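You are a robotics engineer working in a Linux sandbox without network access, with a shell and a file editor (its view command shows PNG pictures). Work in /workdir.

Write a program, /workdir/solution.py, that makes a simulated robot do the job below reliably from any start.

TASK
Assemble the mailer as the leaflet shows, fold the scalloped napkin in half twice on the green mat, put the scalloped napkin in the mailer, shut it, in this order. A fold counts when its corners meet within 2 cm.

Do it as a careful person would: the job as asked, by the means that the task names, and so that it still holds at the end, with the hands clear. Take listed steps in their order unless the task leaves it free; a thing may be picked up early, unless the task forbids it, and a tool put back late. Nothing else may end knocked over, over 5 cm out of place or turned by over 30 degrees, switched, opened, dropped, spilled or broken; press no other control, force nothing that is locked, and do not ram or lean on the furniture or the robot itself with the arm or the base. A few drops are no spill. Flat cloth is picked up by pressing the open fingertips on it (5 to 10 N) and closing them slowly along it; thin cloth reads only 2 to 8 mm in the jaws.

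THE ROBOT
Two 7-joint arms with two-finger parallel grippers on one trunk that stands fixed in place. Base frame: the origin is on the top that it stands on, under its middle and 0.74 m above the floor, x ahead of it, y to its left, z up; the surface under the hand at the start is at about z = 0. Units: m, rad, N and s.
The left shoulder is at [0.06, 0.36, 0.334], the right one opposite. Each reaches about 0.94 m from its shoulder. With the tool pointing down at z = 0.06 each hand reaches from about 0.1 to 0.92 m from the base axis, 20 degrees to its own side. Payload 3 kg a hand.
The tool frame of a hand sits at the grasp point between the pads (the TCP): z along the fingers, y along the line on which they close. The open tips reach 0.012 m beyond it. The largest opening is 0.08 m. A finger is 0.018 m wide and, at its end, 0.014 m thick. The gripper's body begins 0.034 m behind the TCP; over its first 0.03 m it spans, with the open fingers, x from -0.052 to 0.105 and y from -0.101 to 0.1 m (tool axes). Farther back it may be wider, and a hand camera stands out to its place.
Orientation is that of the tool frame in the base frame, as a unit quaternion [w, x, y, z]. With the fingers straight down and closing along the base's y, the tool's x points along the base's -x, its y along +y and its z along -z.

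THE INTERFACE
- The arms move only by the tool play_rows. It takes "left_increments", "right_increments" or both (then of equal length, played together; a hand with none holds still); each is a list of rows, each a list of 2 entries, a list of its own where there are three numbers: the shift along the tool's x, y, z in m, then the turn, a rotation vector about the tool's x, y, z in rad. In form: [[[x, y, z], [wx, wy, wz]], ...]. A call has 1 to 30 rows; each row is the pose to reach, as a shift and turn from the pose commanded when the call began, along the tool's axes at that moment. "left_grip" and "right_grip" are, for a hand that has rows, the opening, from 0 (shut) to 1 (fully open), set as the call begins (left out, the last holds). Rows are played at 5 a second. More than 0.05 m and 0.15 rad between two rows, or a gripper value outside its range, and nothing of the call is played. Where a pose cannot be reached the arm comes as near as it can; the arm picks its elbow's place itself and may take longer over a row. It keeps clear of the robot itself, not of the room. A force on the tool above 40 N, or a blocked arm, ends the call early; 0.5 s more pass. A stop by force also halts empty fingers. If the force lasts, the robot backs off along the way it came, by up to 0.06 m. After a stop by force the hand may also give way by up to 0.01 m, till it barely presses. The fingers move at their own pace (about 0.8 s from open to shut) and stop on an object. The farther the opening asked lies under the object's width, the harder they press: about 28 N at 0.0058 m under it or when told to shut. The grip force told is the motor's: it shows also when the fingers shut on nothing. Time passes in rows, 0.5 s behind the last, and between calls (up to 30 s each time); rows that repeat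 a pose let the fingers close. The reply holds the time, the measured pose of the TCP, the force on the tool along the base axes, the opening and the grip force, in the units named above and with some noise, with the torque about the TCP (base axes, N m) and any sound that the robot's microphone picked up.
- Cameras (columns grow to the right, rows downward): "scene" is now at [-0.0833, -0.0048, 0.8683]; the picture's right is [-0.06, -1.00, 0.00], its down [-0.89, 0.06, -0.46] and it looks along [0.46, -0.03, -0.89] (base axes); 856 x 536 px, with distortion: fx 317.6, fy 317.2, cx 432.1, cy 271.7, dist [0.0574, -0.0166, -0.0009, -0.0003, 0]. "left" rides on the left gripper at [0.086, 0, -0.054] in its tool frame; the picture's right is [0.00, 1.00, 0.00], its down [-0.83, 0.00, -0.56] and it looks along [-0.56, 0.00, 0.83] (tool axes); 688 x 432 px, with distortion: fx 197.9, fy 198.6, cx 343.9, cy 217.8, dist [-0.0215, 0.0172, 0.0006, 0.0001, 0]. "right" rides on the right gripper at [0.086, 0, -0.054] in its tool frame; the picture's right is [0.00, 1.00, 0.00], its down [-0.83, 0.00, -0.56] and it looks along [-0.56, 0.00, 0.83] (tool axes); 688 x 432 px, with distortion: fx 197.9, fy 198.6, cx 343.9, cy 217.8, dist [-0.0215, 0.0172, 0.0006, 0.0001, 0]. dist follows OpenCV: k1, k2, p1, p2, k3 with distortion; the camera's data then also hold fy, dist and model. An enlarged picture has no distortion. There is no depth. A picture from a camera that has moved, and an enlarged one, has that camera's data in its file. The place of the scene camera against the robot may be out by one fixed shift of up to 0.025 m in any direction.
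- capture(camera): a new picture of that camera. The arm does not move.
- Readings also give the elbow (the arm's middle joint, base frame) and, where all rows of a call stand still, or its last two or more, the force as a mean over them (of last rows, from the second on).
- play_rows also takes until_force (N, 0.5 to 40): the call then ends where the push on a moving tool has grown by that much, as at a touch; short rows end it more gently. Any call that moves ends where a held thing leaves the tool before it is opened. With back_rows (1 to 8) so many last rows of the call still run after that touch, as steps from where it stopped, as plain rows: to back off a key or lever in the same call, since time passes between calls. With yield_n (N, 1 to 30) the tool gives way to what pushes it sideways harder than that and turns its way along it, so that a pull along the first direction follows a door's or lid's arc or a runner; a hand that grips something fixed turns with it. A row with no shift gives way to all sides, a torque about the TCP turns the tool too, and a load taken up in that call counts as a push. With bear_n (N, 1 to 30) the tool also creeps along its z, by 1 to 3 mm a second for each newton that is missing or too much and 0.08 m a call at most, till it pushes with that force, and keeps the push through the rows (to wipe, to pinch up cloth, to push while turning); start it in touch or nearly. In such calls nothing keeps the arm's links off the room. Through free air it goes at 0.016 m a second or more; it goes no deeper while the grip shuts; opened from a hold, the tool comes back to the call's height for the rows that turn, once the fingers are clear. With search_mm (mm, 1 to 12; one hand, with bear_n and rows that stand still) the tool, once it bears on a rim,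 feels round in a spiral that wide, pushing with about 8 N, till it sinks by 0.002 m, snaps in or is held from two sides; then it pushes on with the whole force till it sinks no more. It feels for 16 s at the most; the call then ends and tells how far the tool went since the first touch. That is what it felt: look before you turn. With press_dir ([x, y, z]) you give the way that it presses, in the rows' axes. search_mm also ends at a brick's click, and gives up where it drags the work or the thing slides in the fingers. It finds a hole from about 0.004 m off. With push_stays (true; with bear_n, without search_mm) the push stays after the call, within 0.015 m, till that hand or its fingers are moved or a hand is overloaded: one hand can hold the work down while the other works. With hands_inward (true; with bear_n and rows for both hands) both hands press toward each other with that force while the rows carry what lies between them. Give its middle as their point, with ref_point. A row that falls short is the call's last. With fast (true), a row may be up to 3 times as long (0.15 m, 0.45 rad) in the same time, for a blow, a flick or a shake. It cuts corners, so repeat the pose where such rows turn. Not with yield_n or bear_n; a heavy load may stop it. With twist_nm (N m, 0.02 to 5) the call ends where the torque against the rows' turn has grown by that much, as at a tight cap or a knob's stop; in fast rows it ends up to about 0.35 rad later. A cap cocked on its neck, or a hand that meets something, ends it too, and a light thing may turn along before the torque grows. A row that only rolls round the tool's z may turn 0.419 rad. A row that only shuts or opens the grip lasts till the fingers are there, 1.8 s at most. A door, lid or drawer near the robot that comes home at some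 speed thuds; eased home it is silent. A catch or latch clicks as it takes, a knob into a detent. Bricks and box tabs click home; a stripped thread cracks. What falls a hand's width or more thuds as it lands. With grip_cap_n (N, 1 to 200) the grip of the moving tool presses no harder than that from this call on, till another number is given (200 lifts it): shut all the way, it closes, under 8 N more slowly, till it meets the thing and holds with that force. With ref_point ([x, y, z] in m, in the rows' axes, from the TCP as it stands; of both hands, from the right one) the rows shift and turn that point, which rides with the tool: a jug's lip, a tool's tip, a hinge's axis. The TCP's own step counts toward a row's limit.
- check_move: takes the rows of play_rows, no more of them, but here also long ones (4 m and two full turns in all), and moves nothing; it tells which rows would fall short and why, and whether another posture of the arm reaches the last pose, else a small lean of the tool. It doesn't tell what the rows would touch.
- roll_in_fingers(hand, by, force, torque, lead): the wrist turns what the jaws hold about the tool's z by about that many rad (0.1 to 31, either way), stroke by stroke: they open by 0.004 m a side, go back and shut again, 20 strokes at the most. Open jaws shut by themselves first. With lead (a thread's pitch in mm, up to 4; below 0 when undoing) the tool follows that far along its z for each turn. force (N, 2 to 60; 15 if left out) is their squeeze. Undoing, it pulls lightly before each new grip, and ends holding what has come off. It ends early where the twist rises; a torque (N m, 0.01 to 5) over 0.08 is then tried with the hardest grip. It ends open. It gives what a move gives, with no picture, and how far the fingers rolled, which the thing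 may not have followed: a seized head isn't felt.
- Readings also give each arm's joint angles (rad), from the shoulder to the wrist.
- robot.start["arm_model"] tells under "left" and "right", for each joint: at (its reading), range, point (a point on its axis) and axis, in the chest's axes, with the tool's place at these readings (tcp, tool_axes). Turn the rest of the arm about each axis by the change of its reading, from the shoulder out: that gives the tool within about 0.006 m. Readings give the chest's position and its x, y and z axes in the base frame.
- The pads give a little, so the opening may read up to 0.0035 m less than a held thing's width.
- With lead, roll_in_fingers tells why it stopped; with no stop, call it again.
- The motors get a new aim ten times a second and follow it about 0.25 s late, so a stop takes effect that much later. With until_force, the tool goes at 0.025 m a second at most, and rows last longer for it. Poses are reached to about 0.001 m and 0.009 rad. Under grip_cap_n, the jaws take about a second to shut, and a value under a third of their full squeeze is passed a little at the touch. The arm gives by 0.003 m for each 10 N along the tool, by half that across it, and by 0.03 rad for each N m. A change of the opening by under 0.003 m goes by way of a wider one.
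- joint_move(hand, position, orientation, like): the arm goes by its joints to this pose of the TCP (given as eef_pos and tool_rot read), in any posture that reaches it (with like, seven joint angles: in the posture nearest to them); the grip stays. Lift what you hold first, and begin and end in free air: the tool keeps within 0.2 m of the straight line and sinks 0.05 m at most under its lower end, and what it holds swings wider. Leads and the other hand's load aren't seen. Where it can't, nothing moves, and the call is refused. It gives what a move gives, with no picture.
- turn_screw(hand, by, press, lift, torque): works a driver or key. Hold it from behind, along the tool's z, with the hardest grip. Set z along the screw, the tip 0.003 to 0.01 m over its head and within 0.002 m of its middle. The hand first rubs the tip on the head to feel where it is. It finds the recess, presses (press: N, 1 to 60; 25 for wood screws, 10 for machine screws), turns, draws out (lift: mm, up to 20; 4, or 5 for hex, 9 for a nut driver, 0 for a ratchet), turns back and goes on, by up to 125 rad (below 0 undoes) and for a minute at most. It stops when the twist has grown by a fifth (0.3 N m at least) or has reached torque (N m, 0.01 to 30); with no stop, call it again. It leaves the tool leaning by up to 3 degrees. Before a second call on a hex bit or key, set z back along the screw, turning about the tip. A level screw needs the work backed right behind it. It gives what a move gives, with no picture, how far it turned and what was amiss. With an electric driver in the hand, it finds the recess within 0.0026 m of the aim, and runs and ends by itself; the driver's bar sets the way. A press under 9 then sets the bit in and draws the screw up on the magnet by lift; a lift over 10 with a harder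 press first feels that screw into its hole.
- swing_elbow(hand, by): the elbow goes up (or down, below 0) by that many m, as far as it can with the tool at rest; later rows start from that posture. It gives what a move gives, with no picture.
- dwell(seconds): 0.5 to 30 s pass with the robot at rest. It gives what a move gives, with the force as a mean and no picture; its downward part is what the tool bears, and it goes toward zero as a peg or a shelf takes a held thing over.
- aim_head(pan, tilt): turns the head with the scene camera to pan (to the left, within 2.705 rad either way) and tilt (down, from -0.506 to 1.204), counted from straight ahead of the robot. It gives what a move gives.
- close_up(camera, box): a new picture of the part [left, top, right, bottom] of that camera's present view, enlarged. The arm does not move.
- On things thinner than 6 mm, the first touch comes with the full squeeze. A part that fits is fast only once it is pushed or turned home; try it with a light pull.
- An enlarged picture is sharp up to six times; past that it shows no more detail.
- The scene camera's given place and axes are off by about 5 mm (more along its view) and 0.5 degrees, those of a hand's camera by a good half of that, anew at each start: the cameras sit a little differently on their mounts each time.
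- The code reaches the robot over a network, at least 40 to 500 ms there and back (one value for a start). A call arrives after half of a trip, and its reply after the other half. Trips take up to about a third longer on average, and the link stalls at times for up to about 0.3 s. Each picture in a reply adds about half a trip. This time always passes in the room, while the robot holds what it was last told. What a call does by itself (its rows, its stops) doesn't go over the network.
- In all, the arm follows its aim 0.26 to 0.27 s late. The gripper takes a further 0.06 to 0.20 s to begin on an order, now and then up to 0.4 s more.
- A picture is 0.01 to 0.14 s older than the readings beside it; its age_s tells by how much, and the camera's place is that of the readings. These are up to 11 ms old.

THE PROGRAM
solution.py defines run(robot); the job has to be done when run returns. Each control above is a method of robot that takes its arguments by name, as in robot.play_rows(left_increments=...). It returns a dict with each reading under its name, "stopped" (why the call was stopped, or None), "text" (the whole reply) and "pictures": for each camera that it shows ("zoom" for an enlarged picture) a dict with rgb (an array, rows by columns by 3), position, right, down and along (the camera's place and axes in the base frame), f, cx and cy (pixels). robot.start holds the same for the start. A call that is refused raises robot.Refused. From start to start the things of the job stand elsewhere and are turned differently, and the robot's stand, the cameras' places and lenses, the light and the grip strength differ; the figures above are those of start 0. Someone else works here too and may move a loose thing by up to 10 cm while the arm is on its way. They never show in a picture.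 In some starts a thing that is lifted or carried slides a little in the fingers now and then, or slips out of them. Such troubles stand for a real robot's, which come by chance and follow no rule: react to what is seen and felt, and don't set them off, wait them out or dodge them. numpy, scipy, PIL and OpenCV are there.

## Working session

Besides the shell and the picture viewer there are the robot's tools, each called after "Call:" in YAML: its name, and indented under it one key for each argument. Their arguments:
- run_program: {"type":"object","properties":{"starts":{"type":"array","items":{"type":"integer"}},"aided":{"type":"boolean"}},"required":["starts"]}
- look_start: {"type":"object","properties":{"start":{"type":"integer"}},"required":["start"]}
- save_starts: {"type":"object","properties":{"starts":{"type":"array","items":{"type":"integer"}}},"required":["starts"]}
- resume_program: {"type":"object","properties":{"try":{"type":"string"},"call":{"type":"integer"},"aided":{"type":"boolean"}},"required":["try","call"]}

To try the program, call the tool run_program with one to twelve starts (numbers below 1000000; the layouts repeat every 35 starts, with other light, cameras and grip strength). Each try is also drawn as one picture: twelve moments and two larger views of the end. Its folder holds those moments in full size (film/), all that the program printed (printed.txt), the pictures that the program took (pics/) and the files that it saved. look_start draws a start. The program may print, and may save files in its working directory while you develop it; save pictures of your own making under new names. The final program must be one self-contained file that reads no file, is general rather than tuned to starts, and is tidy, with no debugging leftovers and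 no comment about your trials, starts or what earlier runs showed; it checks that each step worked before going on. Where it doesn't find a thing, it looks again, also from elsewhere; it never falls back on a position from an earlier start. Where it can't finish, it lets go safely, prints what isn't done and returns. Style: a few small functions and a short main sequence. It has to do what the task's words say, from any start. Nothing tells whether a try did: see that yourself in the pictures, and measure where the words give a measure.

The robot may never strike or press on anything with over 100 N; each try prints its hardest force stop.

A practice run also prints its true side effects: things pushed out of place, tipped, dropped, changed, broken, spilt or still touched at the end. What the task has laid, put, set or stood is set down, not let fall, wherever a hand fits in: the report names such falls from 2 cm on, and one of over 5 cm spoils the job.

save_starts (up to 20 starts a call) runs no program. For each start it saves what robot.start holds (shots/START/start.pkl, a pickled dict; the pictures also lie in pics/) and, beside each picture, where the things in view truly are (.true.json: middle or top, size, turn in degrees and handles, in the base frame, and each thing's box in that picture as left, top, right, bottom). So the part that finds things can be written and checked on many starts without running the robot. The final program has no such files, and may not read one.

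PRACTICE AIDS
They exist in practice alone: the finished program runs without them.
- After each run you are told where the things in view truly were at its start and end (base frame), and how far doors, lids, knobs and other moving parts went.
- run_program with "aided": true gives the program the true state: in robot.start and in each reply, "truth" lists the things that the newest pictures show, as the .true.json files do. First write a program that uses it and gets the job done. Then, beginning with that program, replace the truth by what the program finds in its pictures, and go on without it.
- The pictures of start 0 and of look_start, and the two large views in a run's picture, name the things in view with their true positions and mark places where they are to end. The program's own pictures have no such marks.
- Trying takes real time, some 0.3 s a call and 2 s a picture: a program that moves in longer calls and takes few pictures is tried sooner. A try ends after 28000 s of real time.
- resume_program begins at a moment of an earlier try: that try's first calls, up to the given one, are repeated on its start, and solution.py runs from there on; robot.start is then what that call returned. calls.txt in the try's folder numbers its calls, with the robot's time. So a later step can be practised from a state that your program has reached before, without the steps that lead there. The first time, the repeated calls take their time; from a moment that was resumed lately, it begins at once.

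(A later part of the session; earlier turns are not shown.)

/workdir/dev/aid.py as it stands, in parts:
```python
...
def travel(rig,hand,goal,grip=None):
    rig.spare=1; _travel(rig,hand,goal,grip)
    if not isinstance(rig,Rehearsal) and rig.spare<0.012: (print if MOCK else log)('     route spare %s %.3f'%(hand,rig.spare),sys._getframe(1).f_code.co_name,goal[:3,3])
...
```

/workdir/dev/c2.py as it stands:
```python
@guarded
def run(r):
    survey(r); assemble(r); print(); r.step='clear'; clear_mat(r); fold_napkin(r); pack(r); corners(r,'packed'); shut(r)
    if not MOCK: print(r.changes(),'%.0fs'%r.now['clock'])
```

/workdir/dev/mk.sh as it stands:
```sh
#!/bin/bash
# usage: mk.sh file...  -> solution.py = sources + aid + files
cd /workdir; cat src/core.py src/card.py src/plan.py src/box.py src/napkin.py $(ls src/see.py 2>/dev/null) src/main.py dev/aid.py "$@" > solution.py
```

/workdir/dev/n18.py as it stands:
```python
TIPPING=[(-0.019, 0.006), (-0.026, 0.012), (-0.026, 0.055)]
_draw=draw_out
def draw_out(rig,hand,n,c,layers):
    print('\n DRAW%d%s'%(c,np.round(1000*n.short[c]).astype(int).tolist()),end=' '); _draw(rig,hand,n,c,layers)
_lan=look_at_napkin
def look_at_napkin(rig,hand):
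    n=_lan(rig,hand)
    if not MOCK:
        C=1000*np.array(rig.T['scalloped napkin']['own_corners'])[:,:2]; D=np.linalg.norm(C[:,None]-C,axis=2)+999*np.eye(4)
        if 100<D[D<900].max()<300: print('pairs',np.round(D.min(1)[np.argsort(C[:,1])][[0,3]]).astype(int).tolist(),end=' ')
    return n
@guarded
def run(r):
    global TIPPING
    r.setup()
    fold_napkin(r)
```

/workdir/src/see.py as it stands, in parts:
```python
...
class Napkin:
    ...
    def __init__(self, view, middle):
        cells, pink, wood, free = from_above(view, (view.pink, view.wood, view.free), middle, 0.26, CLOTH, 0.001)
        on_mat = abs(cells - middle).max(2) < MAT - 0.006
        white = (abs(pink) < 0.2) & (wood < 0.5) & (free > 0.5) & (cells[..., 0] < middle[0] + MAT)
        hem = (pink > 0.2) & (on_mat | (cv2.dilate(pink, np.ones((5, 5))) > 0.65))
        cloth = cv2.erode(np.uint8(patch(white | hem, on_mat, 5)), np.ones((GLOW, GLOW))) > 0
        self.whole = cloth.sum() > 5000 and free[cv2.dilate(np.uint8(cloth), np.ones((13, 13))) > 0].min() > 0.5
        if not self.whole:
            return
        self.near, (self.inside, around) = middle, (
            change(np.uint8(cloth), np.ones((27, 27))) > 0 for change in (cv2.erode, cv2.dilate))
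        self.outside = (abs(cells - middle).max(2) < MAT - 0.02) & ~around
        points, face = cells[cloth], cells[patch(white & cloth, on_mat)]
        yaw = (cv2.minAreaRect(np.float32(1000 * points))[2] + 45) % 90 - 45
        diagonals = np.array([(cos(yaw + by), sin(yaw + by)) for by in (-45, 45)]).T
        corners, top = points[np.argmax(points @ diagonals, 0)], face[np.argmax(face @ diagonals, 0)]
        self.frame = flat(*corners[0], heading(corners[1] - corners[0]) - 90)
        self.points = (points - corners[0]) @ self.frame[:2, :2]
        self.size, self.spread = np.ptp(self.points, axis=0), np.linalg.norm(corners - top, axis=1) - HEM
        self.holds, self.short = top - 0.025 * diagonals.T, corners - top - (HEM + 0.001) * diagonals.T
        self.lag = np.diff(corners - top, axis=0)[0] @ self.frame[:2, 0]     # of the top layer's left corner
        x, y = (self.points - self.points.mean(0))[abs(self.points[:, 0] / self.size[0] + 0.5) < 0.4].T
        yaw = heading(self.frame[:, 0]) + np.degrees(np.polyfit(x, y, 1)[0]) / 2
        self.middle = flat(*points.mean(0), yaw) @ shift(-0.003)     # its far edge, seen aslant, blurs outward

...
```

```bash
cd /workdir; sed -i 's/@ shift(-0.003)     # its far/@ shift(-0.0025)     # its far/' src/see.py; python3 - <<'E'
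s=open('dev/n18.py').read()
open('dev/c5.py','w').write(s[s.index('_draw='):s.index('@guarded')].replace("'\\n DRAW","'DRAW")+open('dev/c2.py').read())
E
dev/mk.sh dev/c5.py; python3 -c "import solution"
```

```text
(no output)
```

Call:
run_program:
  starts: [156,157,158,159,161,163,165,167,168,169,170,171]
  aided: true

```text
start 156: the program ran to its end; ended at 1039 s after 616 calls; force stops 0; side effects: none; picture: runs/083_start156/film.png
truly, at the start (base frame, m): mailer middle [0.404, -0.269, 0.002], turned 135.0 degrees; scalloped napkin middle [0.366, 0.179, 0.003], its own corners [[0.237, 0.301, 0.004], [0.243, 0.056, 0.004], [0.49, 0.061, 0.004], [0.484, 0.305, 0.004]], 100% lying open; green mat top [0.37, 0.18, 0.003], turned -90.0 degrees; mailer inside top [0.401, -0.271, 0.003], turned 135.0 degrees; mailer leaflet middle [0.631, 0.196, 0.133], turned -87.0 degrees; mailer left front ear middle [0.576, -0.285, 0.002], turned to -0.0 degrees (shut 90.0, open 0.0); mailer left outer wall middle [0.491, -0.355, 0.002], turned to 0.0 degrees (shut 90.0, open 0.0); mailer left wall top middle [0.51, -0.374, 0.002], turned to 0.0 degrees (shut 90.0, open 0.0); mailer front wall middle [0.481, -0.19, 0.002], turned to 0.0 degrees (shut 90.0, open 0.0); mailer left inner wall middle [0.529, -0.393, 0.002], turned to 0.0 degrees (shut 90.0, open 0.0); mailer left back ear middle [0.421, -0.44, 0.002], turned to 0.0 degrees (shut 90.0, open 0.0); mailer back wall middle [0.326, -0.347, 0.002], turned to -0.0 degrees (shut 90.0, open 0.0); mailer right front ear middle [0.386, -0.097, 0.002], turned to -0.0 degrees (shut 90.0, open 0.0); mailer right outer wall middle [0.317, -0.182, 0.002], turned to 0.0 degrees (shut 90.0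, open 0.0); seal block middle [0.465, 0.475, 0.025], turned -90.0 degrees; round seal middle [0.437, 0.475, 0.05], turned -90.0 degrees
truly, at the end (base frame, m): mailer middle [0.373, -0.169, 0.002], turned -90.0 degrees; green mat top [0.37, 0.18, 0.003], turned -90.0 degrees; mailer inside top [0.377, -0.169, 0.003], turned -90.0 degrees; round seal middle [0.437, 0.475, 0.05], turned -90.0 degrees; mailer right wall top middle [0.373, -0.264, 0.05], turned to 79.8 degrees (shut 90.0, open 0.0); seal block middle [0.465, 0.475, 0.025], turned -90.0 degrees; mailer right outer wall middle [0.373, -0.267, 0.026], turned to 89.5 degrees (shut 90.0, open 0.0); mailer right lid wing middle [0.37, -0.256, 0.03], turned to 88.6 degrees (shut 90.0, open 0.0); mailer right inner wall middle [0.373, -0.26, 0.027], turned to 99.2 degrees (shut 90.0, open 0.0); mailer right front ear middle [0.323, -0.264, 0.028], turned to 89.8 degrees (shut 90.0, open 0.0); teal hemmed napkin middle [0.294, 0.486, 0.002], its own corners [[0.229, 0.543, 0.001], [0.228, 0.538, 0.002], [0.233, 0.539, 0.003], [0.234, 0.541, 0.003]], 27% lying open; mailer lid middle [0.376, -0.169, 0.048], turned to 92.2 degrees (shut 90.0, open 0.0); mailer back wall middle [0.46, -0.169, 0.026], turned to 89.1 degrees (shut 90.0, open 0.0); purple hemmed napkin middle [0.454, 0.631, 0.002], its own corners [[0.391, 0.691, 0.001], [0.39, 0.685, 0.002], [0.395, 0.686, 0.003], [0.395, 0.688, 0.003]], 27% lying open; mailer tuck flap middle [0.29, -0.169, 0.025], turned to 86.7 degrees (shut 90.0, open 0.0); green hemmed napkin middle [0.289, 0.646, 0.002], its own corners [[0.231, 0.71, 0.001], [0.229, 0.704, 0.002], [0.234, 0.705, 0.003], [0.235, 0.707, 0.003]], 27% lying open
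truly, parts that move: mailer left front ear turns from 90 (shut) to 0 (open) degrees: -0 at the start, -0 to 155.8 on the way, 89.7 at the end; mailer left outer wall turns from 90 (shut) to 0 (open) degrees: 0 at the start, 0 to 93.7 on the way, 89.5 at the end; mailer left wall top turns from 90 (shut) to 0 (open) degrees: 0 at the start, 0 to 98.8 on the way, 79.3 at the end; mailer front wall turns from 90 (shut) to 0 (open) degrees: 0 at the start, 0 to 101.6 on the way, 84.9 at the end; mailer left inner wall turns from 90 (shut) to 0 (open) degrees: 0 at the start, -0.1 to 111.3 on the way, 99.7 at the end; mailer left back ear turns from 90 (shut) to 0 (open) degrees: 0 at the start, -0.3 to 157.6 on the way, 89.7 at the end; mailer back wall turns from 90 (shut) to 0 (open) degrees: -0 at the start, -0 to 134.4 on the way, 89.1 at the end; mailer right front ear turns from 90 (shut) to 0 (open) degrees: -0 at the start, -0 to 155.4 on the way, 89.8 at the end
mat err [1. 1.] leaflet [0. 4.] skew [-21.047  11.552   5.763] 29s
raise_front_[54] raise_back_w[92] crease_back_[141] fold_ears[182] fold_ears[224] close_side[251] close_side[296] fold_wing[334] fold_wing[363] fold_tuck[380] 
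#422 size[249,247] spread[3,1] lag-2 yaw2  span 349 c0 rw1.7 lw1.7 #462 size[123,248] spread[1,4] lag4 yaw-1  span 245 pairs [1, 6] c1 rw2.6 #485 R [[99,-137,15],[98,-136,4],[97,-140,5],[95,-142,11]] span 11
#505 size[127,135] spread[3,9] lag6 yaw-7 [[-1,2],[-4,5],[-6,1],[-5,-3]] span 8 #507 size[127,134] spread[3,6] lag4 yaw-6 [[-1,2],[-4,5],[-6,1],[-5,-3]] span 8 c0 rw2.8 white 0.61 of 1.00 #541 packed [[114,-425,8],[103,-432,4],[103,-433,5],[105,-436,7]] span 14
shut_lid[565]  1038s
stops

start 157: the program ran to its end; ended at 1100 s after 601 calls; force stops 0; side effects: none; picture: runs/083_start157/film.png
truly, at the start (base frame, m): mailer middle [0.338, -0.25, 0.002], turned 145.0 degrees; scalloped napkin middle [0.316, 0.129, 0.003], its own corners [[0.187, 0.251, 0.004], [0.193, 0.006, 0.004], [0.44, 0.011, 0.004], [0.434, 0.255, 0.004]], 100% lying open; green mat top [0.32, 0.13, 0.003], turned -90.0 degrees; mailer inside top [0.336, -0.253, 0.003], turned 145.0 degrees; mailer leaflet middle [0.583, 0.179, 0.133], turned -86.0 degrees; mailer left inner wall middle [0.483, -0.352, 0.002], turned to 0.0 degrees (shut 90.0, open 0.0); mailer left wall top middle [0.461, -0.336, 0.002], turned to 0.0 degrees (shut 90.0, open 0.0); mailer left outer wall middle [0.438, -0.32, 0.002], turned to 0.0 degrees (shut 90.0, open 0.0); mailer left front ear middle [0.511, -0.238, 0.002], turned to -0.0 degrees (shut 90.0, open 0.0); mailer left back ear middle [0.385, -0.416, 0.002], turned to 0.0 degrees (shut 90.0, open 0.0); mailer front wall middle [0.402, -0.16, 0.002], turned to 0.0 degrees (shut 90.0, open 0.0); mailer back wall middle [0.274, -0.34, 0.002], turned to -0.0 degrees (shut 90.0, open 0.0); mailer left lid wing middle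 [0.294, -0.494, 0.002], turned to 0.0 degrees (shut 90.0, open 0.0)
truly, at the end (base frame, m): mailer middle [0.343, -0.16, 0.002], turned -80.0 degrees; green mat top [0.32, 0.13, 0.003], turned -90.0 degrees; mailer inside top [0.347, -0.159, 0.003], turned -80.0 degrees; round seal middle [0.387, 0.425, 0.05], turned -90.0 degrees; seal block middle [0.415, 0.425, 0.025], turned -90.0 degrees; mailer right wall top middle [0.36, -0.254, 0.05], turned to 79.4 degrees (shut 90.0, open 0.0); mailer right outer wall middle [0.36, -0.257, 0.026], turned to 89.5 degrees (shut 90.0, open 0.0); mailer right lid wing middle [0.356, -0.247, 0.031], turned to 88.6 degrees (shut 90.0, open 0.0); mailer right inner wall middle [0.359, -0.25, 0.027], turned to 99.6 degrees (shut 90.0, open 0.0); teal hemmed napkin middle [0.244, 0.436, 0.002], its own corners [[0.179, 0.493, 0.001], [0.178, 0.488, 0.002], [0.183, 0.489, 0.003], [0.184, 0.491, 0.003]], 27% lying open; mailer right front ear middle [0.311, -0.262, 0.028], turned to 89.7 degrees (shut 90.0, open 0.0); purple hemmed napkin middle [0.404, 0.581, 0.002], its own corners [[0.341, 0.641, 0.001], [0.34, 0.635, 0.002], [0.345, 0.636, 0.003], [0.345, 0.638, 0.003]], 27% lying open; mailer lid middle [0.346, -0.16, 0.048], turned to 91.9 degrees (shut 90.0, open 0.0); mailer leaflet middle [0.583, 0.179, 0.133], turned -86.0 degrees; green hemmed napkin middle [0.239, 0.596, 0.002], its own corners [[0.181, 0.66, 0.001], [0.179, 0.654, 0.002], [0.184, 0.655, 0.003], [0.185, 0.657, 0.003]], 27% lying open; mailer back wall middle [0.429, -0.145, 0.026], turned to 89.0 degrees (shut 90.0, open 0.0)
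truly, parts that move: mailer left inner wall turns from 90 (shut) to 0 (open) degrees: 0 at the start, 0 to 110.6 on the way, 99.4 at the end; mailer left wall top turns from 90 (shut) to 0 (open) degrees: 0 at the start, 0 to 98.6 on the way, 79.6 at the end; mailer left outer wall turns from 90 (shut) to 0 (open) degrees: 0 at the start, 0 to 94.2 on the way, 89.5 at the end; mailer left front ear turns from 90 (shut) to 0 (open) degrees: -0 at the start, -0 to 152.7 on the way, 89.8 at the end; mailer left back ear turns from 90 (shut) to 0 (open) degrees: 0 at the start, -1.1 to 158.9 on the way, 89.7 at the end; mailer front wall turns from 90 (shut) to 0 (open) degrees: 0 at the start, -0.1 to 102.1 on the way, 84.9 at the end; mailer back wall turns from 90 (shut) to 0 (open) degrees: -0 at the start, -0 to 137.9 on the way, 89 at the end; mailer left lid wing turns from 90 (shut) to 0 (open) degrees: 0 at the start, -0.2 to 104.7 on the way, 88.6 at the end
mat err [1. 1.] leaflet [-2.  3.] skew [-9.476 13.882  3.442] 30s
raise_front_[53] raise_back_w[91] crease_back_[135] fold_ears[177] fold_ears[219] close_side[244] close_side[289] fold_wing[327] fold_wing[356] fold_tuck[380] 
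#409 size[248,246] spread[2,1] lag-1 yaw1  span 349 c0 rw1.5 lw1.6 #448 size[121,253] spread[2,3] lag2 yaw1  span 245 pairs [4, 4] c0 rw2.6 #473 R [[102,-117,33],[100,-126,4],[103,-131,5],[102,-134,19]] span 31
#491 size[129,137] spread[2,12] lag13 yaw-4 [[0,3],[-10,7],[-7,2],[-5,-3]] span 11 #493 size[130,137] spread[1,13] lag12 yaw-4 [[-1,1],[-11,6],[-8,1],[-6,-4]] span 11 c0 rw3.0 white 0.58 of 1.00 #526 packed [[207,-509,7],[197,-512,4],[198,-512,5],[195,-515,7]] span 13
shut_lid[550]  1099s
stops

start 158: the program ran to its end; ended at 1017 s after 616 calls; force stops 0; side effects: none; picture: runs/083_start158/film.png
truly, at the start (base frame, m): mailer middle [0.341, -0.288, 0.002], turned 156.0 degrees; scalloped napkin middle [0.366, 0.179, 0.003], its own corners [[0.237, 0.301, 0.004], [0.243, 0.056, 0.004], [0.49, 0.061, 0.004], [0.484, 0.305, 0.004]], 100% lying open; green mat top [0.37, 0.18, 0.003], turned -90.0 degrees; mailer inside top [0.34, -0.292, 0.003], turned 156.0 degrees; mailer leaflet middle [0.627, 0.199, 0.133], turned -89.0 degrees; mailer left inner wall middle [0.502, -0.361, 0.002], turned to 0.0 degrees (shut 90.0, open 0.0); mailer left wall top middle [0.478, -0.35, 0.002], turned to 0.0 degrees (shut 90.0, open 0.0); mailer left outer wall middle [0.453, -0.339, 0.002], turned to 0.0 degrees (shut 90.0, open 0.0); mailer left front ear middle [0.508, -0.244, 0.002], turned to -0.0 degrees (shut 90.0, open 0.0); mailer left back ear middle [0.418, -0.443, 0.002], turned to 0.0 degrees (shut 90.0, open 0.0); mailer front wall middle [0.387, -0.188, 0.002], turned to 0.0 degrees (shut 90.0, open 0.0); mailer back wall middle [0.296, -0.389, 0.002], turned to -0.0 degrees (shut 90.0, open 0.0); mailer left lid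 wing middle [0.344, -0.536, 0.002], turned to 0.0 degrees (shut 90.0, open 0.0); mailer lid middle [0.251, -0.488, 0.002], turned to 0.0 degrees (shut 90.0, open 0.0); mailer right outer wall middle [0.23, -0.238, 0.002], turned to 0.0 degrees (shut 90.0, open 0.0); mailer right front ear middle [0.264, -0.133, 0.002], turned to -0.0 degrees (shut 90.0, open 0.0)
truly, at the end (base frame, m): mailer middle [0.409, -0.139, 0.002], turned -81.0 degrees; green mat top [0.37, 0.18, 0.003], turned -90.0 degrees; mailer inside top [0.413, -0.138, 0.003], turned -81.0 degrees; round seal middle [0.437, 0.475, 0.05], turned -90.0 degrees; mailer right wall top middle [0.424, -0.233, 0.05], turned to 81.1 degrees (shut 90.0, open 0.0); seal block middle [0.465, 0.475, 0.025], turned -90.0 degrees; mailer right front ear middle [0.374, -0.241, 0.028], turned to 89.7 degrees (shut 90.0, open 0.0); mailer right outer wall middle [0.424, -0.236, 0.026], turned to 89.5 degrees (shut 90.0, open 0.0); mailer right lid wing middle [0.418, -0.226, 0.03], turned to 88.6 degrees (shut 90.0, open 0.0); mailer right inner wall middle [0.423, -0.229, 0.027], turned to 97.9 degrees (shut 90.0, open 0.0); teal hemmed napkin middle [0.294, 0.486, 0.002], its own corners [[0.229, 0.543, 0.001], [0.228, 0.538, 0.002], [0.233, 0.539, 0.003], [0.234, 0.541, 0.003]], 27% lying open; mailer lid middle [0.41, -0.139, 0.048], turned to 90.1 degrees (shut 90.0, open 0.0); purple hemmed napkin middle [0.454, 0.631, 0.002], its own corners [[0.391, 0.691, 0.001], [0.39, 0.685, 0.002], [0.395, 0.686, 0.003], [0.395, 0.688, 0.003]], 27% lying open; mailer tuck flap middle [0.326, -0.152, 0.026], turned to 89.0 degrees (shut 90.0, open 0.0); mailer front wall middle [0.322, -0.152, 0.025], turned to 84.9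 degrees (shut 90.0, open 0.0); green hemmed napkin middle [0.289, 0.646, 0.002], its own corners [[0.231, 0.71, 0.001], [0.229, 0.704, 0.002], [0.234, 0.705, 0.003], [0.235, 0.707, 0.003]], 27% lying open
truly, parts that move: mailer left inner wall turns from 90 (shut) to 0 (open) degrees: 0 at the start, 0 to 109.4 on the way, 96.8 at the end; mailer left wall top turns from 90 (shut) to 0 (open) degrees: 0 at the start, 0 to 98.2 on the way, 82.3 at the end; mailer left outer wall turns from 90 (shut) to 0 (open) degrees: 0 at the start, 0 to 94.1 on the way, 89.5 at the end; mailer left front ear turns from 90 (shut) to 0 (open) degrees: -0 at the start, -0.3 to 159.5 on the way, 89.9 at the end; mailer left back ear turns from 90 (shut) to 0 (open) degrees: 0 at the start, -1 to 156 on the way, 89.7 at the end; mailer front wall turns from 90 (shut) to 0 (open) degrees: 0 at the start, -0.1 to 101.3 on the way, 84.9 at the end; mailer back wall turns from 90 (shut) to 0 (open) degrees: -0 at the start, -0 to 138.1 on the way, 90.9 at the end; mailer left lid wing turns from 90 (shut) to 0 (open) degrees: 0 at the start, -0.2 to 104.8 on the way, 88.6 at the end
mat err [3. 1.] leaflet [6. 3.] skew [-18.053  19.913 -13.477] 26s
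raise_front_[51] raise_back_w[89] crease_back_[138] fold_ears[183] fold_ears[225] close_side[252] close_side[301] fold_wing[342] fold_wing[371] fold_tuck[395] 
#425 size[248,247] spread[3,1] lag-2 yaw1  span 349 c0 rw1.7 lw1.5 #468 size[123,250] spread[1,3] lag3 yaw-2  span 245 pairs [1, 2] c0 rw2.9 #490 R [[98,-116,28],[98,-133,4],[97,-140,5],[93,-137,15]] span 33
#508 size[130,138] spread[7,11] lag14 yaw-9 [[6,11],[4,9],[4,2],[0,3]] span 10 #510 size[129,137] spread[6,11] lag12 yaw-8 [[4,9],[2,8],[2,1],[-2,1]] span 10 c0 rw3.3 white 0.59 of 1.00 #542 packed [[193,-573,10],[171,-583,5],[177,-583,6],[180,-579,8]] span 25
shut_lid[565]  1016s
stops

start 159: the program ran to its end; ended at 980 s after 613 calls; force stops 0; side effects: none; picture: runs/083_start159/film.png
truly, at the start (base frame, m): mailer middle [0.257, -0.321, 0.002], turned -127.0 degrees; scalloped napkin middle [0.366, 0.079, 0.003], its own corners [[0.237, 0.201, 0.004], [0.243, -0.044, 0.004], [0.49, -0.039, 0.004], [0.484, 0.205, 0.004]], 100% lying open; green mat top [0.37, 0.08, 0.003], turned -90.0 degrees; mailer inside top [0.261, -0.324, 0.003], turned -127.0 degrees; mailer leaflet middle [0.643, 0.11, 0.133], turned -90.0 degrees; mailer lid middle [0.432, -0.454, 0.002], turned to 0.0 degrees (shut 90.0, open 0.0); mailer tuck flap middle [0.516, -0.518, 0.002], turned to 0.0 degrees (shut 90.0, open 0.0); mailer left lid wing middle [0.5, -0.374, 0.002], turned to 0.0 degrees (shut 90.0, open 0.0); mailer right lid wing middle [0.373, -0.54, 0.002], turned to 0.0 degrees (shut 90.0, open 0.0); mailer back wall middle [0.346, -0.388, 0.002], turned to -0.0 degrees (shut 90.0, open 0.0); mailer left back ear middle [0.425, -0.281, 0.002], turned to 0.0 degrees (shut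 90.0, open 0.0); mailer right back ear middle [0.263, -0.494, 0.002], turned to 0.0 degrees (shut 90.0, open 0.0); mailer left inner wall middle [0.364, -0.18, 0.002], turned to 0.0 degrees (shut 90.0, open 0.0); mailer left wall top middle [0.348, -0.202, 0.002], turned to 0.0 degrees (shut 90.0, open 0.0); mailer left outer wall middle [0.332, -0.224, 0.002], turned to 0.0 degrees (shut 90.0, open 0.0); mailer right outer wall middle [0.183, -0.419, 0.002], turned to 0.0 degrees (shut 90.0, open 0.0)
truly, at the end (base frame, m): mailer middle [0.342, -0.21, 0.002], turned -91.0 degrees; green mat top [0.37, 0.08, 0.003], turned -90.0 degrees; mailer inside top [0.346, -0.21, 0.003], turned -91.0 degrees; round seal middle [0.437, 0.375, 0.05], turned -90.0 degrees; seal block middle [0.465, 0.375, 0.025], turned -90.0 degrees; mailer right wall top middle [0.341, -0.305, 0.05], turned to 79.3 degrees (shut 90.0, open 0.0); teal hemmed napkin middle [0.294, 0.386, 0.002], its own corners [[0.229, 0.443, 0.001], [0.228, 0.438, 0.002], [0.233, 0.439, 0.003], [0.234, 0.441, 0.003]], 27% lying open; mailer right outer wall middle [0.341, -0.308, 0.026], turned to 89.5 degrees (shut 90.0, open 0.0); mailer right inner wall middle [0.341, -0.301, 0.027], turned to 99.7 degrees (shut 90.0, open 0.0); mailer right lid wing middle [0.337, -0.297, 0.03], turned to 88.6 degrees (shut 90.0, open 0.0); mailer right front ear middle [0.291, -0.304, 0.028], turned to 89.8 degrees (shut 90.0, open 0.0); purple hemmed napkin middle [0.454, 0.531, 0.002], its own corners [[0.391, 0.591, 0.001], [0.39, 0.585, 0.002], [0.395, 0.586, 0.003], [0.396, 0.588, 0.003]], 27% lying open; green hemmed napkin middle [0.289, 0.546, 0.002], its own corners [[0.231, 0.61, 0.001], [0.229, 0.604,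 0.002], [0.234, 0.605, 0.003], [0.235, 0.607, 0.003]], 27% lying open; mailer lid middle [0.343, -0.21, 0.047], turned to 90.4 degrees (shut 90.0, open 0.0); mailer back wall middle [0.429, -0.211, 0.026], turned to 91.0 degrees (shut 90.0, open 0.0); mailer tuck flap middle [0.259, -0.209, 0.025], turned to 88.8 degrees (shut 90.0, open 0.0)
truly, parts that move: mailer lid turns from 90 (shut) to 0 (open) degrees: 0 at the start, -0.8 to 90.4 on the way, 90.4 at the end; mailer tuck flap turns from 90 (shut) to 0 (open) degrees: 0 at the start, 0 to 108.4 on the way, 88.8 at the end; mailer left lid wing turns from 90 (shut) to 0 (open) degrees: 0 at the start, -0.3 to 105 on the way, 88.6 at the end; mailer right lid wing turns from 90 (shut) to 0 (open) degrees: 0 at the start, 0 to 105.2 on the way, 88.6 at the end; mailer back wall turns from 90 (shut) to 0 (open) degrees: -0 at the start, -0 to 138.2 on the way, 91 at the end; mailer left back ear turns from 90 (shut) to 0 (open) degrees: 0 at the start, -1.1 to 160.9 on the way, 89.7 at the end; mailer right back ear turns from 90 (shut) to 0 (open) degrees: 0 at the start, -5.4 to 158.8 on the way, 89.7 at the end; mailer left inner wall turns from 90 (shut) to 0 (open) degrees: 0 at the start, 0 to 110.6 on the way, 98.3 at the end
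mat err [1. 1.] leaflet [-12.   4.] skew [ 8.51  16.82  -5.183] 28s
raise_front_[53] raise_back_w[96] crease_back_[141] fold_ears[186] fold_ears[228] close_side[254] close_side[299] fold_wing[337] fold_wing[366] fold_tuck[390] 
#419 size[248,247] spread[2,2] lag-1 yaw1  span 349 c0 rw1.7 lw1.5 #461 size[121,251] spread[2,5] lag6 yaw-1  span 245 pairs [1, 7] c1 rw2.7 #485 R [[90,-131,16],[98,-127,4],[97,-130,5],[93,-138,15]] span 16
#503 size[128,138] spread[5,4] lag7 yaw-8 [[4,7],[3,13],[2,11],[1,0]] span 14 #505 size[127,137] spread[5,4] lag7 yaw-7 [[4,7],[3,13],[2,11],[1,0]] span 14 c0 rw3.0 white 0.62 of 1.00 #538 packed [[156,-483,9],[151,-489,4],[152,-486,5],[144,-489,8]] span 13
shut_lid[562]  979s
stops

start 161: the program ran to its end; ended at 961 s after 608 calls; force stops 0; side effects: none; picture: runs/083_start161/film.png
truly, at the start (base frame, m): mailer middle [0.24, -0.337, 0.002], turned 161.0 degrees; scalloped napkin middle [0.366, 0.079, 0.003], its own corners [[0.237, 0.201, 0.004], [0.243, -0.044, 0.004], [0.49, -0.039, 0.004], [0.484, 0.205, 0.004]], 100% lying open; green mat top [0.37, 0.08, 0.003], turned -90.0 degrees; mailer inside top [0.238, -0.341, 0.003], turned 161.0 degrees; mailer leaflet middle [0.632, 0.108, 0.133], turned -90.0 degrees; mailer left inner wall middle [0.407, -0.394, 0.002], turned to 0.0 degrees (shut 90.0, open 0.0); mailer left back ear middle [0.331, -0.484, 0.002], turned to 0.0 degrees (shut 90.0, open 0.0); mailer left wall top middle [0.381, -0.386, 0.002], turned to 0.0 degrees (shut 90.0, open 0.0); mailer left outer wall middle [0.355, -0.377, 0.002], turned to 0.0 degrees (shut 90.0, open 0.0); mailer left lid wing middle [0.266, -0.584, 0.002], turned to 0.0 degrees (shut 90.0, open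 0.0); mailer left front ear middle [0.402, -0.277, 0.002], turned to -0.0 degrees (shut 90.0, open 0.0); round seal middle [0.437, 0.375, 0.05], turned -90.0 degrees; mailer back wall middle [0.204, -0.442, 0.002], turned to -0.0 degrees (shut 90.0, open 0.0); seal block middle [0.465, 0.375, 0.025], turned -90.0 degrees
truly, at the end (base frame, m): mailer middle [0.345, -0.211, 0.002], turned -91.0 degrees; green mat top [0.37, 0.08, 0.003], turned -90.0 degrees; mailer inside top [0.349, -0.211, 0.003], turned -91.0 degrees; round seal middle [0.437, 0.375, 0.05], turned -90.0 degrees; seal block middle [0.465, 0.375, 0.025], turned -90.0 degrees; mailer right wall top middle [0.343, -0.306, 0.05], turned to 79.6 degrees (shut 90.0, open 0.0); teal hemmed napkin middle [0.294, 0.386, 0.002], its own corners [[0.229, 0.443, 0.001], [0.228, 0.438, 0.002], [0.233, 0.439, 0.003], [0.234, 0.441, 0.003]], 27% lying open; mailer right outer wall middle [0.343, -0.309, 0.026], turned to 89.5 degrees (shut 90.0, open 0.0); mailer right inner wall middle [0.343, -0.302, 0.027], turned to 99.4 degrees (shut 90.0, open 0.0); mailer right lid wing middle [0.339, -0.298, 0.03], turned to 88.6 degrees (shut 90.0, open 0.0); mailer right front ear middle [0.294, -0.305, 0.028], turned to 89.9 degrees (shut 90.0, open 0.0); purple hemmed napkin middle [0.454, 0.531, 0.002], its own corners [[0.391, 0.591, 0.001], [0.39, 0.585, 0.002], [0.395, 0.586, 0.003], [0.396, 0.588, 0.003]], 27% lying open; green hemmed napkin middle [0.289, 0.546, 0.002], its own corners [[0.231, 0.61, 0.001], [0.229, 0.604, 0.002], [0.234, 0.605, 0.003], [0.235, 0.607, 0.003]], 27% lying open; mailer lid middle [0.345, -0.211, 0.048], turned to 90.2 degrees (shut 90.0, open 0.0); mailer back wall middle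 [0.431, -0.212, 0.026], turned to 90.9 degrees (shut 90.0, open 0.0); mailer leaflet middle [0.632, 0.108, 0.133], turned -90.0 degrees
truly, parts that move: mailer left inner wall turns from 90 (shut) to 0 (open) degrees: 0 at the start, 0 to 109 on the way, 99.7 at the end; mailer left back ear turns from 90 (shut) to 0 (open) degrees: 0 at the start, -1 to 158.6 on the way, 89.7 at the end; mailer left wall top turns from 90 (shut) to 0 (open) degrees: 0 at the start, 0 to 98.6 on the way, 79.3 at the end; mailer left outer wall turns from 90 (shut) to 0 (open) degrees: 0 at the start, 0 to 94.1 on the way, 89.5 at the end; mailer left lid wing turns from 90 (shut) to 0 (open) degrees: 0 at the start, 0 to 104.8 on the way, 88.6 at the end; mailer left front ear turns from 90 (shut) to 0 (open) degrees: -0 at the start, -0.2 to 155 on the way, 89.9 at the end; mailer back wall turns from 90 (shut) to 0 (open) degrees: -0 at the start, -0 to 138.2 on the way, 90.9 at the end; mailer front wall turns from 90 (shut) to 0 (open) degrees: 0 at the start, 0 to 101.8 on the way, 84.9 at the end
mat err [ 3. -1.] leaflet [1. 4.] skew [3.891 8.108 6.549] 27s
raise_front_[52] raise_back_w[91] crease_back_[136] fold_ears[177] fold_ears[219] close_side[245] close_side[289] fold_wing[323] fold_wing[352] fold_tuck[375] 
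#405 size[249,248] spread[3,2] lag-2 yaw1  span 349 c0 rw1.7 lw1.8 #446 size[122,251] spread[2,5] lag4 yaw-1  span 246 pairs [1, 5] c1 rw2.9 #468 R [[92,-123,10],[98,-125,4],[97,-127,5],[95,-134,9]] span 11
#487 size[122,140] spread[9,8] lag10 yaw-9 [[3,11],[1,11],[0,9],[0,1]] span 11 DRAW0[-3, -10] #500 size[124,139] spread[8,9] lag13 yaw-11 [[4,10],[0,12],[1,10],[0,2]] span 10 #502 size[124,140] spread[7,9] lag12 yaw-11 [[4,10],[0,12],[1,10],[0,2]] span 10 c3 rw3.0 white 0.61 of 1.00 #534 packed [[186,-483,9],[173,-484,4],[176,-486,5],[170,-490,8]] span 17
shut_lid[557]  960s
stops

start 163: the program ran to its end; ended at 1149 s after 706 calls; force stops 0; side effects: none; picture: runs/083_start163/film.png
truly, at the start (base frame, m): mailer middle [0.255, -0.307, 0.002], turned -122.0 degrees; scalloped napkin middle [0.366, 0.179, 0.003], its own corners [[0.237, 0.301, 0.004], [0.243, 0.056, 0.004], [0.49, 0.061, 0.004], [0.484, 0.305, 0.004]], 100% lying open; green mat top [0.37, 0.18, 0.003], turned -90.0 degrees; mailer inside top [0.258, -0.309, 0.003], turned -122.0 degrees; mailer leaflet middle [0.634, 0.252, 0.133], turned -87.0 degrees; mailer left lid wing middle [0.501, -0.338, 0.002], turned to 0.0 degrees (shut 90.0, open 0.0); mailer left back ear middle [0.419, -0.251, 0.002], turned to 0.0 degrees (shut 90.0, open 0.0); mailer lid middle [0.441, -0.423, 0.002], turned to 0.0 degrees (shut 90.0, open 0.0); mailer back wall middle [0.349, -0.366, 0.002], turned to -0.0 degrees (shut 90.0, open 0.0); mailer tuck flap middle [0.53, -0.479, 0.002], turned to 0.0 degrees (shut 90.0, open 0.0); mailer left outer wall middle [0.32, -0.203, 0.002], turned to 0.0 degrees (shut 90.0, open 0.0); mailer left wall top middle [0.334, -0.18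, 0.002], turned to 0.0 degrees (shut 90.0, open 0.0); mailer left inner wall middle [0.349, -0.157, 0.002], turned to 0.0 degrees (shut 90.0, open 0.0); mailer right lid wing middle [0.39, -0.515, 0.002], turned to 0.0 degrees (shut 90.0, open 0.0); mailer right back ear middle [0.277, -0.478, 0.002], turned to 0.0 degrees (shut 90.0, open 0.0); mailer right outer wall middle [0.19, -0.411, 0.002], turned to 0.0 degrees (shut 90.0, open 0.0)
truly, at the end (base frame, m): mailer middle [0.402, -0.138, 0.002], turned -80.0 degrees; green mat top [0.37, 0.18, 0.003], turned -90.0 degrees; mailer inside top [0.406, -0.137, 0.003], turned -80.0 degrees; round seal middle [0.437, 0.475, 0.05], turned -90.0 degrees; mailer right wall top middle [0.419, -0.232, 0.05], turned to 79.1 degrees (shut 90.0, open 0.0); seal block middle [0.465, 0.475, 0.025], turned -90.0 degrees; mailer right outer wall middle [0.419, -0.235, 0.026], turned to 89.5 degrees (shut 90.0, open 0.0); mailer right front ear middle [0.37, -0.24, 0.028], turned to 89.8 degrees (shut 90.0, open 0.0); mailer right lid wing middle [0.416, -0.224, 0.03], turned to 88.6 degrees (shut 90.0, open 0.0); mailer right inner wall middle [0.418, -0.228, 0.027], turned to 99.9 degrees (shut 90.0, open 0.0); teal hemmed napkin middle [0.294, 0.486, 0.002], its own corners [[0.229, 0.543, 0.001], [0.228, 0.538, 0.002], [0.233, 0.539, 0.003], [0.234, 0.541, 0.003]], 27% lying open; mailer lid middle [0.405, -0.138, 0.047], turned to 93.4 degrees (shut 90.0, open 0.0); purple hemmed napkin middle [0.454, 0.631, 0.002], its own corners [[0.391, 0.691, 0.001], [0.39, 0.685, 0.002], [0.395, 0.686, 0.003], [0.395, 0.688, 0.003]], 27% lying open; mailer tuck flap middle [0.321, -0.152, 0.025], turned to 85.4 degrees (shut 90.0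, open 0.0); mailer front wall middle [0.315, -0.153, 0.025], turned to 84.9 degrees (shut 90.0, open 0.0); green hemmed napkin middle [0.289, 0.646, 0.002], its own corners [[0.231, 0.71, 0.001], [0.229, 0.704, 0.002], [0.234, 0.705, 0.003], [0.235, 0.707, 0.003]], 27% lying open
truly, parts that move: mailer left lid wing turns from 90 (shut) to 0 (open) degrees: 0 at the start, -0.3 to 104.6 on the way, 88.6 at the end; mailer left back ear turns from 90 (shut) to 0 (open) degrees: 0 at the start, 0 to 158.6 on the way, 89.7 at the end; mailer lid turns from 90 (shut) to 0 (open) degrees: 0 at the start, -0.9 to 93.4 on the way, 93.4 at the end; mailer back wall turns from 90 (shut) to 0 (open) degrees: -0 at the start, -0 to 134 on the way, 88 at the end; mailer tuck flap turns from 90 (shut) to 0 (open) degrees: 0 at the start, -0.6 to 108.1 on the way, 85.4 at the end; mailer left outer wall turns from 90 (shut) to 0 (open) degrees: 0 at the start, 0 to 94.3 on the way, 89.5 at the end; mailer left wall top turns from 90 (shut) to 0 (open) degrees: 0 at the start, 0 to 98.4 on the way, 79.4 at the end; mailer left inner wall turns from 90 (shut) to 0 (open) degrees: 0 at the start, 0 to 110.4 on the way, 99.6 at the end
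mat err [1. 3.] leaflet [-3.  2.] skew [ 3.575 20.797  7.482] 27s
raise_front_[54] raise_back_w[93] crease_back_[137] fold_ears[179] fold_ears[221] close_side[248] close_side[294,337] fold_wing[373] fold_wing[402] fold_tuck[419] 
#459 size[247,246] spread[1,1] lag-1 yaw1  span 349 c0 rw1.4 lw1.8 #501 size[121,251] spread[1,3] lag3 yaw1  span 245 pairs [1, 4] c0 rw7.6 c66 r!w7.7 c78 rw2.5 #561 R [[108,-114,21],[103,-125,4],[103,-130,5],[101,-123,16]] span 23
#580 size[127,132] spread[9,2] lag11 yaw-3 [[10,13],[3,6],[4,0],[2,5]] span 15 DRAW0[-10, -10] #593 size[124,129] spread[2,2] lag3 yaw-2 [[0,4],[1,6],[1,0],[-3,0]] span 6 #595 size[123,130] spread[2,3] lag4 yaw-3 [[0,4],[1,6],[1,0],[-3,0]] span 6 c1 rw3.8 white 0.60 of 1.00 #631 packed [[144,-457,8],[133,-463,4],[131,-471,5],[131,-466,6]] span 19
shut_lid[655]  1149s
stops #536 gather:9

start 165: the program ran to its end; ended at 1096 s after 634 calls; force stops 0; side effects: none; picture: runs/083_start165/film.png
truly, at the start (base frame, m): mailer middle [0.304, -0.308, 0.002], turned -160.0 degrees; scalloped napkin middle [0.366, 0.079, 0.003], its own corners [[0.237, 0.201, 0.004], [0.243, -0.044, 0.004], [0.49, -0.039, 0.004], [0.484, 0.205, 0.004]], 100% lying open; green mat top [0.37, 0.08, 0.003], turned -90.0 degrees; mailer inside top [0.305, -0.312, 0.003], turned -160.0 degrees; mailer leaflet middle [0.641, 0.123, 0.133], turned -89.0 degrees; mailer left lid wing middle [0.479, -0.484, 0.002], turned to 0.0 degrees (shut 90.0, open 0.0); mailer lid middle [0.379, -0.515, 0.002], turned to 0.0 degrees (shut 90.0, open 0.0); mailer left back ear middle [0.467, -0.365, 0.002], turned to 0.0 degrees (shut 90.0, open 0.0); mailer back wall middle [0.342, -0.412, 0.002], turned to -0.0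 degrees (shut 90.0, open 0.0); mailer tuck flap middle [0.414, -0.614, 0.002], turned to 0.0 degrees (shut 90.0, open 0.0); mailer right lid wing middle [0.282, -0.556, 0.002], turned to 0.0 degrees (shut 90.0, open 0.0); mailer left outer wall middle [0.419, -0.267, 0.002], turned to 0.0 degrees (shut 90.0, open 0.0); mailer left front ear middle [0.392, -0.16, 0.002], turned to -0.0 degrees (shut 90.0, open 0.0); mailer left wall top middle [0.445, -0.257, 0.002], turned to 0.0 degrees (shut 90.0, open 0.0); mailer left inner wall middle [0.47, -0.248, 0.002], turned to 0.0 degrees (shut 90.0, open 0.0); mailer right back ear middle [0.215, -0.457, 0.002], turned to 0.0 degrees (shut 90.0, open 0.0)
truly, at the end (base frame, m): mailer middle [0.346, -0.208, 0.002], turned -90.0 degrees; green mat top [0.37, 0.08, 0.003], turned -90.0 degrees; mailer inside top [0.35, -0.208, 0.003], turned -90.0 degrees; round seal middle [0.437, 0.375, 0.05], turned -90.0 degrees; seal block middle [0.465, 0.375, 0.025], turned -90.0 degrees; mailer right wall top middle [0.346, -0.303, 0.05], turned to 79.6 degrees (shut 90.0, open 0.0); teal hemmed napkin middle [0.294, 0.386, 0.002], its own corners [[0.229, 0.443, 0.001], [0.228, 0.438, 0.002], [0.233, 0.439, 0.003], [0.234, 0.441, 0.003]], 27% lying open; mailer right outer wall middle [0.346, -0.306, 0.026], turned to 89.5 degrees (shut 90.0, open 0.0); mailer right inner wall middle [0.346, -0.299, 0.027], turned to 99.4 degrees (shut 90.0, open 0.0); mailer right lid wing middle [0.344, -0.295, 0.03], turned to 88.6 degrees (shut 90.0, open 0.0); mailer right front ear middle [0.296, -0.303, 0.028], turned to 89.6 degrees (shut 90.0, open 0.0); purple hemmed napkin middle [0.454, 0.531, 0.002], its own corners [[0.391,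 0.591, 0.001], [0.39, 0.585, 0.002], [0.395, 0.586, 0.003], [0.396, 0.588, 0.003]], 27% lying open; green hemmed napkin middle [0.289, 0.546, 0.002], its own corners [[0.231, 0.61, 0.001], [0.229, 0.604, 0.002], [0.234, 0.605, 0.003], [0.235, 0.607, 0.003]], 27% lying open; mailer lid middle [0.349, -0.208, 0.048], turned to 92.9 degrees (shut 90.0, open 0.0); mailer back wall middle [0.433, -0.208, 0.026], turned to 88.4 degrees (shut 90.0, open 0.0); mailer leaflet middle [0.641, 0.123, 0.133], turned -89.0 degrees
truly, parts that move: mailer left lid wing turns from 90 (shut) to 0 (open) degrees: 0 at the start, -0.6 to 104.7 on the way, 88.6 at the end; mailer lid turns from 90 (shut) to 0 (open) degrees: 0 at the start, -0.9 to 92.9 on the way, 92.9 at the end; mailer left back ear turns from 90 (shut) to 0 (open) degrees: 0 at the start, -1 to 160.8 on the way, 89.7 at the end; mailer back wall turns from 90 (shut) to 0 (open) degrees: -0 at the start, -0 to 137.6 on the way, 88.4 at the end; mailer tuck flap turns from 90 (shut) to 0 (open) degrees: 0 at the start, 0 to 108.2 on the way, 85.9 at the end; mailer right lid wing turns from 90 (shut) to 0 (open) degrees: 0 at the start, 0 to 105.4 on the way, 88.6 at the end; mailer left outer wall turns from 90 (shut) to 0 (open) degrees: 0 at the start, 0 to 93.9 on the way, 89.5 at the end; mailer left front ear turns from 90 (shut) to 0 (open) degrees: -0 at the start, -0.1 to 156.6 on the way, 89.9 at the end
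mat err [3. 1.] leaflet [-8.  5.] skew [12.418  7.126 -1.993] 30s
raise_front_[50] raise_back_w[95] crease_back_[139] fold_ears[180] fold_ears[223] close_side[251] close_side[302] fold_wing[340] fold_wing[371] fold_tuck[394] 
#424 size[248,247] spread[3,2] lag-1 yaw1  span 349 c0 rw1.7 lw1.5 #463 size[122,251] spread[2,2] lag1 yaw-1  span 245 pairs [5, 3] c1 rw7.9 c22 rw3.0 #508 R [[100,-114,25],[101,-120,4],[105,-123,5],[103,-128,9]] span 22
#525 size[125,139] spread[6,13] lag8 yaw-8 [[-4,5],[-5,9],[1,7],[-1,0]] span 9 #527 size[125,139] spread[6,13] lag9 yaw-8 [[-4,5],[-5,9],[1,7],[-1,0]] span 9 c2 rw3.6 white 0.57 of 1.00 #559 packed [[185,-478,9],[182,-476,4],[186,-478,5],[183,-483,7]] span 8
shut_lid[583]  1095s
stops

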